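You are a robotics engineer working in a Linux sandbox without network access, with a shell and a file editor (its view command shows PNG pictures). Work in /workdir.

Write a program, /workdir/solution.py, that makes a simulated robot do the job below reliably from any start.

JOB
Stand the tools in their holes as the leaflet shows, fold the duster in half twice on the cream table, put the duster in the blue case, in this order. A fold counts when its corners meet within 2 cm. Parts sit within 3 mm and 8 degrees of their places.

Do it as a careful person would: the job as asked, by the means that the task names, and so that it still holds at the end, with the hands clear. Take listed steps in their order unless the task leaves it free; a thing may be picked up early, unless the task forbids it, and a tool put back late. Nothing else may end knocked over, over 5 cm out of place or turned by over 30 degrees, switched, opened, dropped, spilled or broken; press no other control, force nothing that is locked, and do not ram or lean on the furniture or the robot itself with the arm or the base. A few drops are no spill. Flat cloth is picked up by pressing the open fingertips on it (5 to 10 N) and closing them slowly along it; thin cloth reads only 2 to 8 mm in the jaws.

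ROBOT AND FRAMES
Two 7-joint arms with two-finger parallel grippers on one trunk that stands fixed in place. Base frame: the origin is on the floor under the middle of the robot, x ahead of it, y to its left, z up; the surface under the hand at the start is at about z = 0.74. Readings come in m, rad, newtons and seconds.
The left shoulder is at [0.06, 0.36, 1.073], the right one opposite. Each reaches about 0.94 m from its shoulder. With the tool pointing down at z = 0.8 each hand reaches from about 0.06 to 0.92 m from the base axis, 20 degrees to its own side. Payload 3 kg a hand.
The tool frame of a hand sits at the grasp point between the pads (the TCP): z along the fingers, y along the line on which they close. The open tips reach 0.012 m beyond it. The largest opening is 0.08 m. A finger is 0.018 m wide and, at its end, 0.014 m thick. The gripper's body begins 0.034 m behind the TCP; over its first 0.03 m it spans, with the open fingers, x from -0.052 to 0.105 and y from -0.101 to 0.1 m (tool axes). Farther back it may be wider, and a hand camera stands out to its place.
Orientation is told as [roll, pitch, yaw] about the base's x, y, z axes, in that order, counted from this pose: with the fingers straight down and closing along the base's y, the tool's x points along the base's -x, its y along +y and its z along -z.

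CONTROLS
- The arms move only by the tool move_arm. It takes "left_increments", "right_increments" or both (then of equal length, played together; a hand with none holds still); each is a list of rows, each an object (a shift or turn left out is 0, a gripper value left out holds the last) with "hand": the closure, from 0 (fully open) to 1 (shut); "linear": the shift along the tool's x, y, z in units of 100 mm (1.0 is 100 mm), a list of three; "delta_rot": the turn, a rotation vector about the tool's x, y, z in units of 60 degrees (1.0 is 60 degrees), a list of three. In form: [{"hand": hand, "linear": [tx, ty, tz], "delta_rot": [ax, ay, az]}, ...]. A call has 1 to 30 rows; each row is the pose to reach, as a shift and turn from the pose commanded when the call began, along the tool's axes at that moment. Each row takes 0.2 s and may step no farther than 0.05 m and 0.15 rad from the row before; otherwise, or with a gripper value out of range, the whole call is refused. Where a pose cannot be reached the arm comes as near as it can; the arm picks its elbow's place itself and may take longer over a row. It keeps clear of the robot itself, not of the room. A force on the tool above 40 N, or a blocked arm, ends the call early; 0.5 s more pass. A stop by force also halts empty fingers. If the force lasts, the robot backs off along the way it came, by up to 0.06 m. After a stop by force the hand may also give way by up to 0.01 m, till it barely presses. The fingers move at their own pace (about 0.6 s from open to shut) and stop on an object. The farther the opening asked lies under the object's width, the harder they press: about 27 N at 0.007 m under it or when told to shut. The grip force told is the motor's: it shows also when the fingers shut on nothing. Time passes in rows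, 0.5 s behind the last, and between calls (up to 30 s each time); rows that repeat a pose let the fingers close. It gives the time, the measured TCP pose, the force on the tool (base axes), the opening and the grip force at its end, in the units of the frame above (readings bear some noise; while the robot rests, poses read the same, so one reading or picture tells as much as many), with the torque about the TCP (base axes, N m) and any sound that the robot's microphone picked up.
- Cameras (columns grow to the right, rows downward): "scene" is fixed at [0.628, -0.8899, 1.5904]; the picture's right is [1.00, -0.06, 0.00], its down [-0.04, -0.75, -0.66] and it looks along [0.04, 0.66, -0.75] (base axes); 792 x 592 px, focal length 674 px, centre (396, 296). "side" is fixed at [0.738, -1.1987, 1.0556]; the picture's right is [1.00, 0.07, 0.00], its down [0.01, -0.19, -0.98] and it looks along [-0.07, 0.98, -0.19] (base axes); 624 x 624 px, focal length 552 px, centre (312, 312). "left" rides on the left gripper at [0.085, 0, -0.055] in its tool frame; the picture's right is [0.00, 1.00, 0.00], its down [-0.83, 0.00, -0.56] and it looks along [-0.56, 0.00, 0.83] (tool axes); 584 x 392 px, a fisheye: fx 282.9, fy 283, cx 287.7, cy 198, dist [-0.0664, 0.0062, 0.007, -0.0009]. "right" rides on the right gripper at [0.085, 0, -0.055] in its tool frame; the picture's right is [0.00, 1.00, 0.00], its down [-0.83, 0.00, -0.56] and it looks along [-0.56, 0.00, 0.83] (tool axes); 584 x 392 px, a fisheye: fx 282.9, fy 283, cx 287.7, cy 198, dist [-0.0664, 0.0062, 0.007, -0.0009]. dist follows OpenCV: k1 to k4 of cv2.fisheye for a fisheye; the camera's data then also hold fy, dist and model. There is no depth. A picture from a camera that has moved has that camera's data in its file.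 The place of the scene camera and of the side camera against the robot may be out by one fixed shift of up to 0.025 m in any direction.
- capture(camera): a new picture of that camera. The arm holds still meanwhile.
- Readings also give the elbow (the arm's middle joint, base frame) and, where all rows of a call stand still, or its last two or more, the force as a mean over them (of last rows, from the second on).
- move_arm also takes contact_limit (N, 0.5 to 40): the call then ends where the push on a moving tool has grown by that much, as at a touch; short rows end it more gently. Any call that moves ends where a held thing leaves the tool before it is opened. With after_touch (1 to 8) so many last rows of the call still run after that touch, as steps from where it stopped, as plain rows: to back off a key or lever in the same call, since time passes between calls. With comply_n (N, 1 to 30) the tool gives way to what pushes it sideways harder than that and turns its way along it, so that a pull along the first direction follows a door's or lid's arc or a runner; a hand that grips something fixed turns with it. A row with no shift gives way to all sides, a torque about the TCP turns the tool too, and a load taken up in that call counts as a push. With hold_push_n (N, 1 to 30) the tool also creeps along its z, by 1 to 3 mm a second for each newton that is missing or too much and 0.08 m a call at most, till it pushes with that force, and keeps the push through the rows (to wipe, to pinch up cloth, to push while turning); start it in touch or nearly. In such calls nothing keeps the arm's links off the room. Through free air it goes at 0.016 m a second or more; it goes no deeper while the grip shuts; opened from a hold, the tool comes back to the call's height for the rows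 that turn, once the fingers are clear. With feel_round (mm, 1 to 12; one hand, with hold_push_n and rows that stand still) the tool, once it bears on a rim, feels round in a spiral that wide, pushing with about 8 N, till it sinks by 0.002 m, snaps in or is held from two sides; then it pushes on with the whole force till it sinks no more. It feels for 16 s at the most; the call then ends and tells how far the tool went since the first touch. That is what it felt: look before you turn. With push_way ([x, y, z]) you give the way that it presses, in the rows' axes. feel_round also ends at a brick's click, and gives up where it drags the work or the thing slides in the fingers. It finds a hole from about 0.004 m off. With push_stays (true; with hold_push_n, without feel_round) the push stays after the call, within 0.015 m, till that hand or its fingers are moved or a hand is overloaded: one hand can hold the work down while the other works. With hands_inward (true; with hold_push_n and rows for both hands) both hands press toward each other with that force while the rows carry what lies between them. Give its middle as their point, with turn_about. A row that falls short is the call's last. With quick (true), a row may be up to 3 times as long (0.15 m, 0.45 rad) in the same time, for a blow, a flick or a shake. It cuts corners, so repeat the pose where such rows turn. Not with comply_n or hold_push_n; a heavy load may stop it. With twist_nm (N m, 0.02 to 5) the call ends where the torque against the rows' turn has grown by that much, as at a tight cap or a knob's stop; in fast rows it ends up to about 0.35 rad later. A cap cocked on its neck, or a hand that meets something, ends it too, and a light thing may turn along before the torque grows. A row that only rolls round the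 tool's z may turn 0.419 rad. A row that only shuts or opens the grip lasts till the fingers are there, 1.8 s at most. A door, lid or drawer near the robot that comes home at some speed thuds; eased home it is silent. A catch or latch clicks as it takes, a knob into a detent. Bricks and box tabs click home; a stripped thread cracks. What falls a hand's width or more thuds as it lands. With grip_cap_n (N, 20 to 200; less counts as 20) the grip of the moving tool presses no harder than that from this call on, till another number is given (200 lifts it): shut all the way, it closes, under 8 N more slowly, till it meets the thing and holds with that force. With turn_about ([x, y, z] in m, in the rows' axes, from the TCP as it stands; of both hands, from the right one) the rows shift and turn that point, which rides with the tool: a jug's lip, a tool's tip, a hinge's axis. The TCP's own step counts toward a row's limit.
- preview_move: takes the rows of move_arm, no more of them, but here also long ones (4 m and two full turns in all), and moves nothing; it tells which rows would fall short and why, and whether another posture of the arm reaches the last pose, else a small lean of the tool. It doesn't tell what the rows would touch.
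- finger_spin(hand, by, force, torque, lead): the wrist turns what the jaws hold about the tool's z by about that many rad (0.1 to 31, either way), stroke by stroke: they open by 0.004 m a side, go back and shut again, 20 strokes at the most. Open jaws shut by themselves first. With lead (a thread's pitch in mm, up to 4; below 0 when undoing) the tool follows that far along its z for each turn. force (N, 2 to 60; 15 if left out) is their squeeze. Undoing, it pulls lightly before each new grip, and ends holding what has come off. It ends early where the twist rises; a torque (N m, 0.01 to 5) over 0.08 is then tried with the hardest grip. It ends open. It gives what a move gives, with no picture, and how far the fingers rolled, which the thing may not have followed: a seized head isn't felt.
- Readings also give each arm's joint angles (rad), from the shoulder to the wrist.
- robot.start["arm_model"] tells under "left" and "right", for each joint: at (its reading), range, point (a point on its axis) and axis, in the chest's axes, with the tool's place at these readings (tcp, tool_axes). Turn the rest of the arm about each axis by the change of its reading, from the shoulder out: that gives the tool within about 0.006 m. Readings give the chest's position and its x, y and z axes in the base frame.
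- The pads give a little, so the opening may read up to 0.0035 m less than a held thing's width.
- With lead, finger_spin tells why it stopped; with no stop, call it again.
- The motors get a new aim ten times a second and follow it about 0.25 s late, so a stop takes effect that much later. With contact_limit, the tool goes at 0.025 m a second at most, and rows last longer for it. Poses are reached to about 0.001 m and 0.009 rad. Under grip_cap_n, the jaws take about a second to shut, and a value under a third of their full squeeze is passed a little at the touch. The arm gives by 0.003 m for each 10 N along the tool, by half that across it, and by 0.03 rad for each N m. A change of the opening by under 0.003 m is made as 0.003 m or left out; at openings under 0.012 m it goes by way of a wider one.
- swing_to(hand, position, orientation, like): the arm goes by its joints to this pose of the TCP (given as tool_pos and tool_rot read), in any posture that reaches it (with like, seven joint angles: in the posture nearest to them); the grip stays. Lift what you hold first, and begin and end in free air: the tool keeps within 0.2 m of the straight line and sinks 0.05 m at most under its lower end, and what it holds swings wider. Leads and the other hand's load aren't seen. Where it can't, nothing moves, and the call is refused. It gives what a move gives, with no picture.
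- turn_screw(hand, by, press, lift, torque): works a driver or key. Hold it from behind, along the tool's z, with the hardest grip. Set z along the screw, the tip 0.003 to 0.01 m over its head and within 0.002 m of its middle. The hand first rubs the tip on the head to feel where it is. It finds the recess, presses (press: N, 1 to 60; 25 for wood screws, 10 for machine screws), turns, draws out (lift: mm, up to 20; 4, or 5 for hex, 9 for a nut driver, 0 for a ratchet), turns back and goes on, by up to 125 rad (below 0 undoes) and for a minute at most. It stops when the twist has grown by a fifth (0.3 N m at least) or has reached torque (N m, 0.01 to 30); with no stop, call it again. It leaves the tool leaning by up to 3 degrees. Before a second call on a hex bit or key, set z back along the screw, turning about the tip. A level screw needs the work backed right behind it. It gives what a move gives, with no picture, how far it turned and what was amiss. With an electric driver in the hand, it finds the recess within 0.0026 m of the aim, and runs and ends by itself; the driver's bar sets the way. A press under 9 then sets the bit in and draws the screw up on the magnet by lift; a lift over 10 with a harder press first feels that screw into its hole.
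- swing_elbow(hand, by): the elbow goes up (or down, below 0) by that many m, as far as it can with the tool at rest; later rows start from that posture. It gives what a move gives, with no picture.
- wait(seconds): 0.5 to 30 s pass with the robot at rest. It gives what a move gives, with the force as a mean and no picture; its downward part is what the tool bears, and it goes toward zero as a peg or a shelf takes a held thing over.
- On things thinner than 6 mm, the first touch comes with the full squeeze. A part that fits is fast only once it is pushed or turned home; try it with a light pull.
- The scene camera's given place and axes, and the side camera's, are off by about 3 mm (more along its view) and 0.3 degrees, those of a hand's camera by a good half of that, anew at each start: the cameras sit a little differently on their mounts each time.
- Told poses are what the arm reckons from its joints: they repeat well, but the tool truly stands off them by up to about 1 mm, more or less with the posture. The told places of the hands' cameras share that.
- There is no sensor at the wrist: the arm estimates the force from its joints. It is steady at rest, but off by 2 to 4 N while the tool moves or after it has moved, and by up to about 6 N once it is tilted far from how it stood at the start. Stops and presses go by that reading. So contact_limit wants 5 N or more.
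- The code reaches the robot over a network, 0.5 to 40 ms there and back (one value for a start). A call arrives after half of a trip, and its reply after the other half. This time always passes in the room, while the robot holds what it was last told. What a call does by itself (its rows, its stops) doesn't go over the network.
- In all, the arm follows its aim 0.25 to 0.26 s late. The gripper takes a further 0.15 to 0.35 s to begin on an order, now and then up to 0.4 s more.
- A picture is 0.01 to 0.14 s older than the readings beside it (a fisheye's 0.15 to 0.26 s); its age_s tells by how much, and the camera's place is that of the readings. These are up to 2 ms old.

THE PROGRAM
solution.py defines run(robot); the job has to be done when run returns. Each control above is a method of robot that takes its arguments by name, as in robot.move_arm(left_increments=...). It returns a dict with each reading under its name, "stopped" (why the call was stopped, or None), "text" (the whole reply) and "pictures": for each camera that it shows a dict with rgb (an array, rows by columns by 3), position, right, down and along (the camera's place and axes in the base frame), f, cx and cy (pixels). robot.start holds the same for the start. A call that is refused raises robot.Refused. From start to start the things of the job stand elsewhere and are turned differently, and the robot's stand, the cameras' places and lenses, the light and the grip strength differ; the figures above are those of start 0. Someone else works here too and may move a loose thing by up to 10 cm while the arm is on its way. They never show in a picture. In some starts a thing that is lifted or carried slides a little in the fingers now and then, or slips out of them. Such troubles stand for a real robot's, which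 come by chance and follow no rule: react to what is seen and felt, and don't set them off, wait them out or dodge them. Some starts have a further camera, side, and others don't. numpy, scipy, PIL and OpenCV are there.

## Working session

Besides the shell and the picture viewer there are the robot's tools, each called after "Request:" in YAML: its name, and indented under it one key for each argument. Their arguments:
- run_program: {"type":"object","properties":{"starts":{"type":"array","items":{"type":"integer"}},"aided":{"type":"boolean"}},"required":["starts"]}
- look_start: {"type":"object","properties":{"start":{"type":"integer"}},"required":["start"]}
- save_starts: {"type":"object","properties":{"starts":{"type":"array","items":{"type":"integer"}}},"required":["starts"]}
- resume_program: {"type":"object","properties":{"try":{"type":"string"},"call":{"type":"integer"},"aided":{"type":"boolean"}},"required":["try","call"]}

Start 0 reads:
time: 0.0
left_tool_pos: [0.6549, -0.0192, 1.0165]
left_tool_rot: [0.0, 0.0, 0.0]
left_ft_force: [0.0, 0.0, 0.0]
left_ft_torque: [0.0, 0.0, 0.0]
left_width: 0.0799
left_grip_force: 0.0
left_joint angles: [0.504, 0.539, 0.08, 1.447, -0.045, 1.157, 0.593]
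left_elbow: [0.26, 0.242, 1.302]
right_tool_pos: [0.4801, -0.3749, 1.0636]
right_tool_rot: [0.0, 0.0, 0.0]
right_ft_force: [0.0, 0.0, 0.0]
right_ft_torque: [0.0, 0.0, 0.0]
right_width: 0.0799
right_grip_force: 0.0
right_joint angles: [-0.033, -0.375, -0.002, 2.487, 0.0, 1.031, -0.035]
right_elbow: [0.0209, -0.359, 1.3969]
chest position: [-0.0001, 0.0001, 1.0729]
chest axes: [[1.0, 0.0, 0.0], [0.0, 1.0, 0.0], [0.0, 0.0, 1.0]]
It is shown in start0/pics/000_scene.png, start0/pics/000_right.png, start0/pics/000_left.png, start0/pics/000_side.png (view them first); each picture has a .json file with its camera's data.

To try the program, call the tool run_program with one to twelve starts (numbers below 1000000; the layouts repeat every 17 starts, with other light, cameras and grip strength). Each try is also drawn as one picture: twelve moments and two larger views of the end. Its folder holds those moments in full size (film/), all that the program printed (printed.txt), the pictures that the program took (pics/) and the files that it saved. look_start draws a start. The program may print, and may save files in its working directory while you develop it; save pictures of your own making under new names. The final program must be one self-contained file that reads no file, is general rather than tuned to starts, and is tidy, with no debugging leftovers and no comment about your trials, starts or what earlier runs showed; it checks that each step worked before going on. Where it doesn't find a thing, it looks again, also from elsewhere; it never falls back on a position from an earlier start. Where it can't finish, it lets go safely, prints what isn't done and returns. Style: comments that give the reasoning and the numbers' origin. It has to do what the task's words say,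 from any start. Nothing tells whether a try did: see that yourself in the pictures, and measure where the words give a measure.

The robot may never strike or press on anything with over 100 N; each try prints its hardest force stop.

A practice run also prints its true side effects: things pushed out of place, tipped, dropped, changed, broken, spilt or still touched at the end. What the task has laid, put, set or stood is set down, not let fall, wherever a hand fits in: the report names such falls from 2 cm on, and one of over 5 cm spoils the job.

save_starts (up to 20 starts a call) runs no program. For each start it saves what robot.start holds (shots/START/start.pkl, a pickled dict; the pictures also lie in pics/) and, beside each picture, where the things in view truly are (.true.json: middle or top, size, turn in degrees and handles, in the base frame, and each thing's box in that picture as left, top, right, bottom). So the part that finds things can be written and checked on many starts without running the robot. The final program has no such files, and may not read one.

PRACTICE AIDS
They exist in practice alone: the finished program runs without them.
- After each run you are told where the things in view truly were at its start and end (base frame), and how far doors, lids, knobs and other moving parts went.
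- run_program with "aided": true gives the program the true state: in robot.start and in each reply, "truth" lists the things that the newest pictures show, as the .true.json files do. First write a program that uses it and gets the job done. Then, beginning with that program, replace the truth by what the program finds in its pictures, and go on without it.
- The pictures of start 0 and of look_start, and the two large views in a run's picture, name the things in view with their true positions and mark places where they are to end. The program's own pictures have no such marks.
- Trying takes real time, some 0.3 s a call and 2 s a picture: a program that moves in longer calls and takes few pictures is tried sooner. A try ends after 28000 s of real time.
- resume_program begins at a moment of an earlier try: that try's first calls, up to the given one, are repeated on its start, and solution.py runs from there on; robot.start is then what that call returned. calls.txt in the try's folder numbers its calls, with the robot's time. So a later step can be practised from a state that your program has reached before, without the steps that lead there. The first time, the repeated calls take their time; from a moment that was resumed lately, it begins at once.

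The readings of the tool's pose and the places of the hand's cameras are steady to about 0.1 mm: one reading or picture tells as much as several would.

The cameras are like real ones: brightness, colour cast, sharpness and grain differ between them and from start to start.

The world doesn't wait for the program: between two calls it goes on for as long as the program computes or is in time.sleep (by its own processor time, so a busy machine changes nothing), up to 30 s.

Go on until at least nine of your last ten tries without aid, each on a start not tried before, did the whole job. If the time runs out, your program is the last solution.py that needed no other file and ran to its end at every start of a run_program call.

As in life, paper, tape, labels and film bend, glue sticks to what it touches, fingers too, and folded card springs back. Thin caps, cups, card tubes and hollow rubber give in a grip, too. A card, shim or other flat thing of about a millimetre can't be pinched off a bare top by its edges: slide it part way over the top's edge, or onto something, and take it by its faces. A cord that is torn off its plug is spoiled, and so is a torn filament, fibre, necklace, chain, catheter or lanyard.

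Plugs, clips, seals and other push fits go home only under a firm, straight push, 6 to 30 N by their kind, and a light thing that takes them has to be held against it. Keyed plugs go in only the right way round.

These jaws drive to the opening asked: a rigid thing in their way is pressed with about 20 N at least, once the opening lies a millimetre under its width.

```bash
cd /workdir; ls -laR . | head -60; nproc; free -g; python3 -c "import numpy, scipy, cv2, PIL; print(numpy.__version__, scipy.__version__, cv2.__version__, PIL.__version__)"; python3 --version; pip list 2>/dev/null
```

```text
.:
total 16
drwxr-xr-x  4 agent agent 4096 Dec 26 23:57 .
drwxr-xr-x 22 root  root  4096 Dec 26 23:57 ..
drwxr-xr-x  2 agent agent 4096 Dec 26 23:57 pics
drwxr-xr-x  3 agent agent 4096 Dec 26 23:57 start0

./pics:
total 8
drwxr-xr-x 2 agent agent 4096 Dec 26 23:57 .
drwxr-xr-x 4 agent agent 4096 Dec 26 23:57 ..

./start0:
total 12
drwxr-xr-x 3 agent agent 4096 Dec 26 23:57 .
drwxr-xr-x 4 agent agent 4096 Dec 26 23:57 ..
drwxr-xr-x 2 agent agent 4096 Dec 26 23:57 pics

./start0/pics:
total 1820
drwxr-xr-x 2 agent agent   4096 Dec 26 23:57 .
drwxr-xr-x 3 agent agent   4096 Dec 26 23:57 ..
-rw-r--r-- 1 agent agent    271 Jan  1  1970 000_left.json
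-rw-r--r-- 1 agent agent 314681 Jan  1  1970 000_left.png
-rw-r--r-- 1 agent agent    271 Jan  1  1970 000_right.json
-rw-r--r-- 1 agent agent 325605 Jan  1  1970 000_right.png
-rw-r--r-- 1 agent agent    198 Jan  1  1970 000_scene.json
-rw-r--r-- 1 agent agent 714918 Jan  1  1970 000_scene.png
-rw-r--r-- 1 agent agent    196 Jan  1  1970 000_side.json
-rw-r--r-- 1 agent agent 478933 Jan  1  1970 000_side.png
2
               total        used        free      shared  buff/cache   available
Mem:               3           0           3           0           0           3
Swap:              0           0           0
2.3.5 1.16.1 4.12.0 12.3.0
Python 3.13.15
```

View /workdir/start0/pics/000_scene.png

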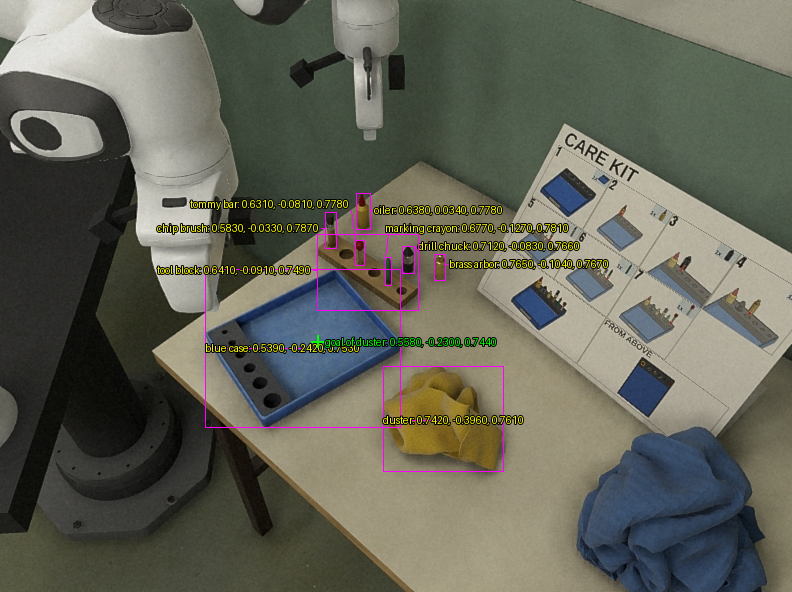

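View /workdir/start0/pics/000_right.png

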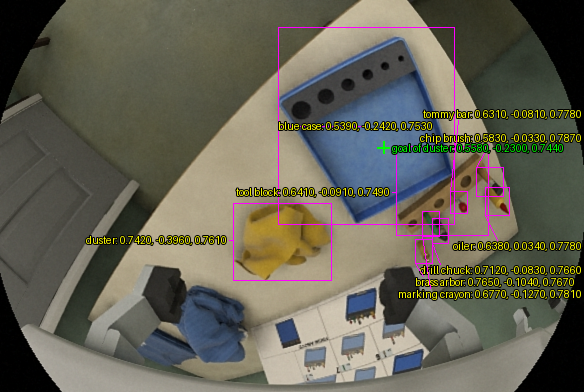

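View /workdir/start0/pics/000_left.png

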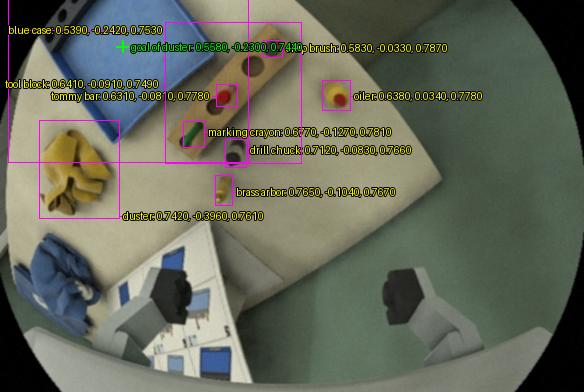

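View /workdir/start0/pics/000_side.png

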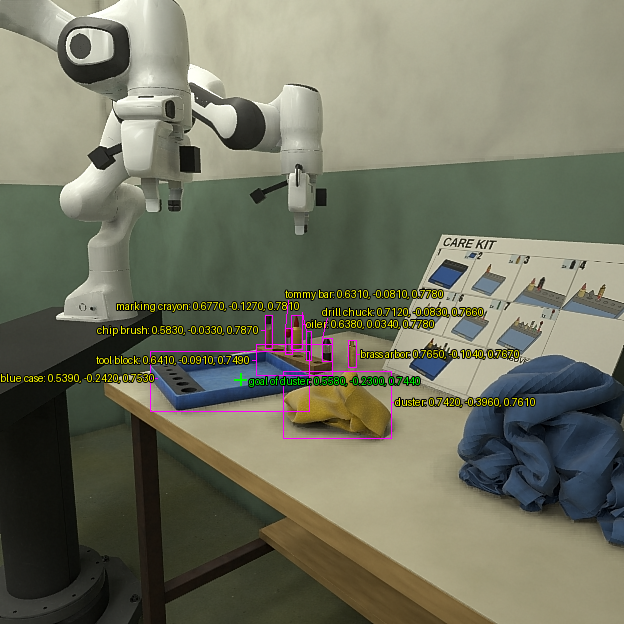

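Request:
save_starts:
  starts: [0,1,2,3,4,5,6,7,8,9,10,11,12,13,14,15,16]

```text
shots/0: start.pkl, pics/000_scene.true.json, pics/000_right.true.json, pics/000_left.true.json, pics/000_side.true.json
shots/1: start.pkl, pics/000_scene.true.json, pics/000_right.true.json, pics/000_left.true.json, pics/000_side.true.json
shots/2: start.pkl, pics/000_scene.true.json, pics/000_right.true.json, pics/000_left.true.json, pics/000_side.true.json
shots/3: start.pkl, pics/000_scene.true.json, pics/000_right.true.json, pics/000_left.true.json, pics/000_side.true.json
shots/4: start.pkl, pics/000_scene.true.json, pics/000_right.true.json, pics/000_left.true.json, pics/000_side.true.json
shots/5: start.pkl, pics/000_scene.true.json, pics/000_right.true.json, pics/000_left.true.json, pics/000_side.true.json
shots/6: start.pkl, pics/000_scene.true.json, pics/000_right.true.json, pics/000_left.true.json, pics/000_side.true.json
shots/7: start.pkl, pics/000_scene.true.json, pics/000_right.true.json, pics/000_left.true.json, pics/000_side.true.json
shots/8: start.pkl, pics/000_scene.true.json, pics/000_right.true.json, pics/000_left.true.json, pics/000_side.true.json
shots/9: start.pkl, pics/000_scene.true.json, pics/000_right.true.json, pics/000_left.true.json, pics/000_side.true.json
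shots/10: start.pkl, pics/000_scene.true.json, pics/000_right.true.json, pics/000_left.true.json, pics/000_side.true.json
shots/11: start.pkl, pics/000_scene.true.json, pics/000_right.true.json, pics/000_left.true.json, pics/000_side.true.json
shots/12: start.pkl, pics/000_scene.true.json, pics/000_right.true.json, pics/000_left.true.json, pics/000_side.true.json
shots/13: start.pkl, pics/000_scene.true.json, pics/000_right.true.json, pics/000_left.true.json, pics/000_side.true.json
shots/14: start.pkl, pics/000_scene.true.json, pics/000_right.true.json, pics/000_left.true.json, pics/000_side.true.json
shots/15: start.pkl, pics/000_scene.true.json, pics/000_right.true.json, pics/000_left.true.json, pics/000_side.true.json
shots/16: start.pkl, pics/000_scene.true.json, pics/000_right.true.json, pics/000_left.true.json, pics/000_side.true.json
```

```bash
cd /workdir; cat start0/pics/*.json; ls -R shots | head -40
```

```text
{"position": [0.571, -0.0193, 1.0713], "right": [-0.0002, 1.0, -0.0007], "down": [0.827, 0.0005, 0.5622], "along": [0.5622, -0.0005, -0.827], "f": 282.9, "cx": 287.7, "cy": 198.0, "fy": 283.0, "dist": [-0.0664, 0.0062, 0.007, -0.0009], "model": "fisheye", "age_s": 0.234}{"position": [0.3945, -0.3748, 1.1193], "right": [0.0001, 1.0, -0.0004], "down": [0.827, 0.0001, 0.5622], "along": [0.5622, -0.0004, -0.827], "f": 282.9, "cx": 287.7, "cy": 198.0, "fy": 283.0, "dist": [-0.0664, 0.0062, 0.007, -0.0009], "model": "fisheye", "age_s": 0.192}{"position": [0.628, -0.8899, 1.5904], "right": [0.9985, -0.0551, 0.0], "down": [-0.0413, -0.7483, -0.6621], "along": [0.0365, 0.6611, -0.7494], "f": 674.2, "cx": 396.0, "cy": 296.0, "age_s": 0.073}{"position": [0.738, -1.1987, 1.0556], "right": [0.9976, 0.0687, 0.0], "down": [0.0128, -0.1856, -0.9825], "along": [-0.0675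, 0.9802, -0.186], "f": 552.1, "cx": 312.0, "cy": 312.0, "age_s": 0.089}shots:
0
1
10
11
12
13
14
15
16
2
3
4
5
6
7
8
9

shots/0:
pics
start.pkl

shots/0/pics:
000_left.json
000_left.png
000_left.true.json
000_right.json
000_right.png
000_right.true.json
000_scene.json
000_scene.png
000_scene.true.json
000_side.json
000_side.png
000_side.true.json

shots/1:
pics
start.pkl
```

```bash
cd /workdir; cat shots/0/pics/000_scene.true.json; python3 -c "
import pickle
s=pickle.load(open('shots/0/start.pkl','rb'))
for k,v in s.items():
    if k=='pictures':
        for c,p in v.items(): print(c,{a:(b if a!='rgb' else b.shape) for a,b in p.items()})
    else: print(k,v)
"
```

```text
{"time_s": 0.0, "things": [{"name": "blue case", "centre": [0.539, -0.242, 0.753], "size": [0.192, 0.24, 0.026], "yaw": 122.0, "tilt": 0, "foot_top_z": [0.74, 0.766], "box": [205, 269, 400, 427]}, {"name": "oiler", "centre": [0.638, 0.034, 0.778], "size": [0.023, 0.023, 0.076], "yaw": -115.0, "tilt": 0, "foot_top_z": [0.74, 0.816], "box": [356, 193, 370, 229]}, {"name": "drill chuck", "centre": [0.712, -0.083, 0.766], "size": [0.019, 0.019, 0.052], "yaw": 164.0, "tilt": 0, "foot_top_z": [0.74, 0.792], "box": [402, 246, 414, 273]}, {"name": "brass arbor", "centre": [0.765, -0.104, 0.767], "size": [0.015, 0.015, 0.054], "yaw": 131.0, "tilt": 0, "foot_top_z": [0.74, 0.794], "box": [434, 254, 445, 280]}, {"name": "chip brush", "centre": [0.583, -0.033, 0.787], "size": [0.014, 0.014, 0.082], "yaw": -45.0, "tilt": 0, "foot_top_z": [0.746, 0.828], "box": [325, 212, 336, 248]}, {"name": "marking crayon", "centre": [0.677, -0.127, 0.781], "size": [0.01, 0.01, 0.07], "yaw": -45.0, "tilt": 0, "foot_top_z": [0.746, 0.816], "box": [385, 257, 391, 285]}, {"name": "tommy bar", "centre": [0.631, -0.081, 0.778], "size":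 [0.014, 0.014, 0.064], "yaw": -45.0, "tilt": 0, "foot_top_z": [0.746, 0.81], "box": [355, 240, 364, 265]}, {"name": "duster", "centre": [0.742, -0.396, 0.761], "corners": [[0.664, -0.352, 0.743], [0.694, -0.443, 0.76], [0.805, -0.469, 0.742], [0.752, -0.294, 0.741]], "top_z": 0.819, "own_corners": [[0.752, -0.294, 0.741], [0.797, -0.377, 0.741], [0.753, -0.467, 0.789], [0.679, -0.347, 0.75]], "lies_open": 0.22, "box": [383, 366, 503, 471]}, {"name": "cream table", "top": [0.993, -0.47, 0.74], "size": [1.29, 0.628], "yaw": -45.0}, {"name": "blue case inside", "top": [0.558, -0.23, 0.744], "size": [0.182, 0.184], "yaw": 122.0}, {"name": "tool block", "centre": [0.641, -0.091, 0.749], "size": [0.192, 0.048, 0.018], "yaw": -45.0, "tilt": 0, "foot_top_z": [0.74, 0.758], "box": [317, 234, 418, 310]}]}stopped None
text time: 0.0
left_tool_pos: [0.6549, -0.0192, 1.0165]
left_tool_rot: [0.0, 0.0, 0.0]
left_ft_force: [0.0, 0.0, 0.0]
left_ft_torque: [0.0, 0.0, 0.0]
left_width: 0.0799
left_grip_force: 0.0
left_joint angles: [0.504, 0.539, 0.08, 1.447, -0.045, 1.157, 0.593]
left_elbow: [0.26, 0.242, 1.302]
right_tool_pos: [0.4801, -0.3749, 1.0636]
right_tool_rot: [0.0, 0.0, 0.0]
right_ft_force: [0.0, 0.0, 0.0]
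right_ft_torque: [0.0, 0.0, 0.0]
right_width: 0.0799
right_grip_force: 0.0
right_joint angles: [-0.033, -0.375, -0.002, 2.487, 0.0, 1.031, -0.035]
right_elbow: [0.0209, -0.359, 1.3969]
chest position: [-0.0001, 0.0001, 1.0729]
chest axes: [[1.0, 0.0, 0.0], [0.0, 1.0, 0.0], [0.0, 0.0, 1.0]]
time 0.0
left_tool_pos [0.6549, -0.0192, 1.0165]
left_tool_rot [0.0, 0.0, 0.0]
left_ft_force [0.0, 0.0, 0.0]
left_ft_torque [0.0, 0.0, 0.0]
left_width 0.0799
left_grip_force 0.0
left_joint angles [0.504, 0.539, 0.08, 1.447, -0.045, 1.157, 0.593]
left_elbow [0.26, 0.242, 1.302]
right_tool_pos [0.4801, -0.3749, 1.0636]
right_tool_rot [0.0, 0.0, 0.0]
right_ft_force [0.0, 0.0, 0.0]
right_ft_torque [0.0, 0.0, 0.0]
right_width 0.0799
right_grip_force 0.0
right_joint angles [-0.033, -0.375, -0.002, 2.487, 0.0, 1.031, -0.035]
right_elbow [0.0209, -0.359, 1.3969]
chest position [-0.0001, 0.0001, 1.0729]
chest axes [[1.0, 0.0, 0.0], [0.0, 1.0, 0.0], [0.0, 0.0, 1.0]]
scene {'position': array([ 0.628 , -0.8899,  1.5904]), 'right': array([ 0.9985, -0.0551,  0.    ]), 'down': array([-0.0413, -0.7483, -0.6621]), 'along': array([ 0.0365,  0.6611, -0.7494]), 'f': 674.2, 'cx': 396.0, 'cy': 296.0, 'age_s': 0.073, 'rgb': (592, 792, 3)}
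right {'position': array([ 0.3945, -0.3748,  1.1193]), 'right': array([ 1.e-04,  1.e+00, -4.e-04]), 'down': array([8.270e-01, 1.000e-04, 5.622e-01]), 'along': array([ 5.622e-01, -4.000e-04, -8.270e-01]), 'f': 282.9, 'cx': 287.7, 'cy': 198.0, 'fy': 283.0, 'dist': array([-0.0664,  0.0062,  0.007 , -0.0009]), 'model': 'fisheye', 'age_s': 0.192, 'rgb': (392, 584, 3)}
left {'position': array([ 0.571 , -0.0193,  1.0713]), 'right': array([-2.e-04,  1.e+00, -7.e-04]), 'down': array([8.270e-01, 5.000e-04, 5.622e-01]), 'along': array([ 5.622e-01, -5.000e-04, -8.270e-01]), 'f': 282.9, 'cx': 287.7, 'cy': 198.0, 'fy': 283.0, 'dist': array([-0.0664,  0.0062,  0.007 , -0.0009]), 'model': 'fisheye', 'age_s': 0.234, 'rgb': (392, 584, 3)}
side {'position': array([ 0.738 , -1.1987,  1.0556]), 'right': array([0.9976, 0.0687, 0.    ]), 'down': array([ 0.0128, -0.1856, -0.9825]), 'along': array([-0.0675,  0.9802, -0.186 ]), 'f': 552.1, 'cx': 312.0, 'cy': 312.0, 'age_s': 0.089, 'rgb': (624, 624, 3)}
arm_model {'left': {'at': [0.50492, 0.53861, 0.08098, 1.44723, -0.0452, 1.1575, 0.59254], 'range': [[-2.86234, 2.86234], [-1.72788, 1.72788], [-2.86234, 2.86234], [0.10472, 3.03687], [-2.86234, 2.86234], [-0.57596, 3.12414], [-3.64774, 2.07694]], 'point': [[0.06, 0.36, 0.0], [0.06, 0.36, 0.0], [0.2019, 0.2816, 0.2712], [0.2604, 0.2416, 0.2291], [0.5817, 0.0298, 0.1503], [0.5817, 0.0298, 0.1503], [0.6547, -0.0193, 0.0433]], 'axis': [[0.0, 0.0, -1.0], [0.4837, 0.8753, 0.0], [-0.449, 0.2481, -0.8584], [0.5429, 0.8388, -0.0415], [-0.7596, 0.5115, 0.4017], [0.5585, 0.8295, -0.0001], [0.0001, 0.0001, 1.0]], 'slides': [False, False, False, False, False, False, False], 'tcp': [0.6547, -0.0193, -0.0567], 'tool_axes': [[-1.0, -0.0001, 0.0001], [-0.0001, 1.0, -0.0001], [-0.0001, -0.0001, -1.0]]}, 'right': {'at':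 [-0.03368, -0.37577, -0.00175, 2.4864, -0.00052, 1.03079, -0.03526], 'range': [[-2.86234, 2.86234], [-1.72788, 1.72788], [-2.86234, 2.86234], [0.10472, 3.03687], [-2.86234, 2.86234], [-0.57596, 3.12414], [-3.64774, 2.07694]], 'point': [[0.06, -0.36, 0.0], [0.06, -0.36, 0.0], [-0.0559, -0.3561, 0.2939], [0.0208, -0.3588, 0.3242], [0.3923, -0.3719, 0.1976], [0.3923, -0.3719, 0.1976], [0.4803, -0.375, 0.0906]], 'axis': [[0.0, 0.0, 1.0], [0.0337, 0.9994, 0.0], [-0.3668, 0.0124, 0.9302], [0.0354, 0.9994, 0.0007], [0.8573, -0.03, -0.514], [0.0351, 0.9994, 0.0002], [0.0002, 0.0002, -1.0]], 'slides': [False, False, False, False, False, False, False], 'tcp': [0.4803, -0.3749, -0.0094], 'tool_axes': [[-1.0, -0.0001, -0.0002], [-0.0001, 1.0, 0.0002], [0.0002, 0.0002, -1.0]]}}
```

```bash
cd /workdir; mkdir -p v; cat > mont.py <<'E'
import sys,cv2,numpy as np
def mont(files,cols,scale,out,labels=None):
    ims=[cv2.imread(f) if isinstance(f,str) else f for f in files]
    ims=[cv2.resize(i,None,fx=scale,fy=scale,interpolation=cv2.INTER_AREA if scale<1 else cv2.INTER_CUBIC) for i in ims]
    h=max(i.shape[0] for i in ims);w=max(i.shape[1] for i in ims)
    rows=(len(ims)+cols-1)//cols
    M=np.zeros((rows*h,cols*w,3),np.uint8)
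    for k,i in enumerate(ims):
        if labels: cv2.putText(i,str(labels[k]),(4,18),0,0.6,(0,255,255),2)
        M[k//cols*h:k//cols*h+i.shape[0],k%cols*w:k%cols*w+i.shape[1]]=i
    cv2.imwrite(out,M)
if __name__=='__main__':
    import os
    mont(sys.argv[4:],int(sys.argv[2]),float(sys.argv[3]),sys.argv[1],[os.path.basename(f)[:-4] for f in sys.argv[4:]])
E
python3 -c "
from mont import *
for k in range(3):
    r=list(range(6*k,min(17,6*k+6)))
    mont([f'shots/{i}/pics/000_scene.png' for i in r],3,0.8,f'v/m{k}.png',r)
"
```

```text
(no output)
```

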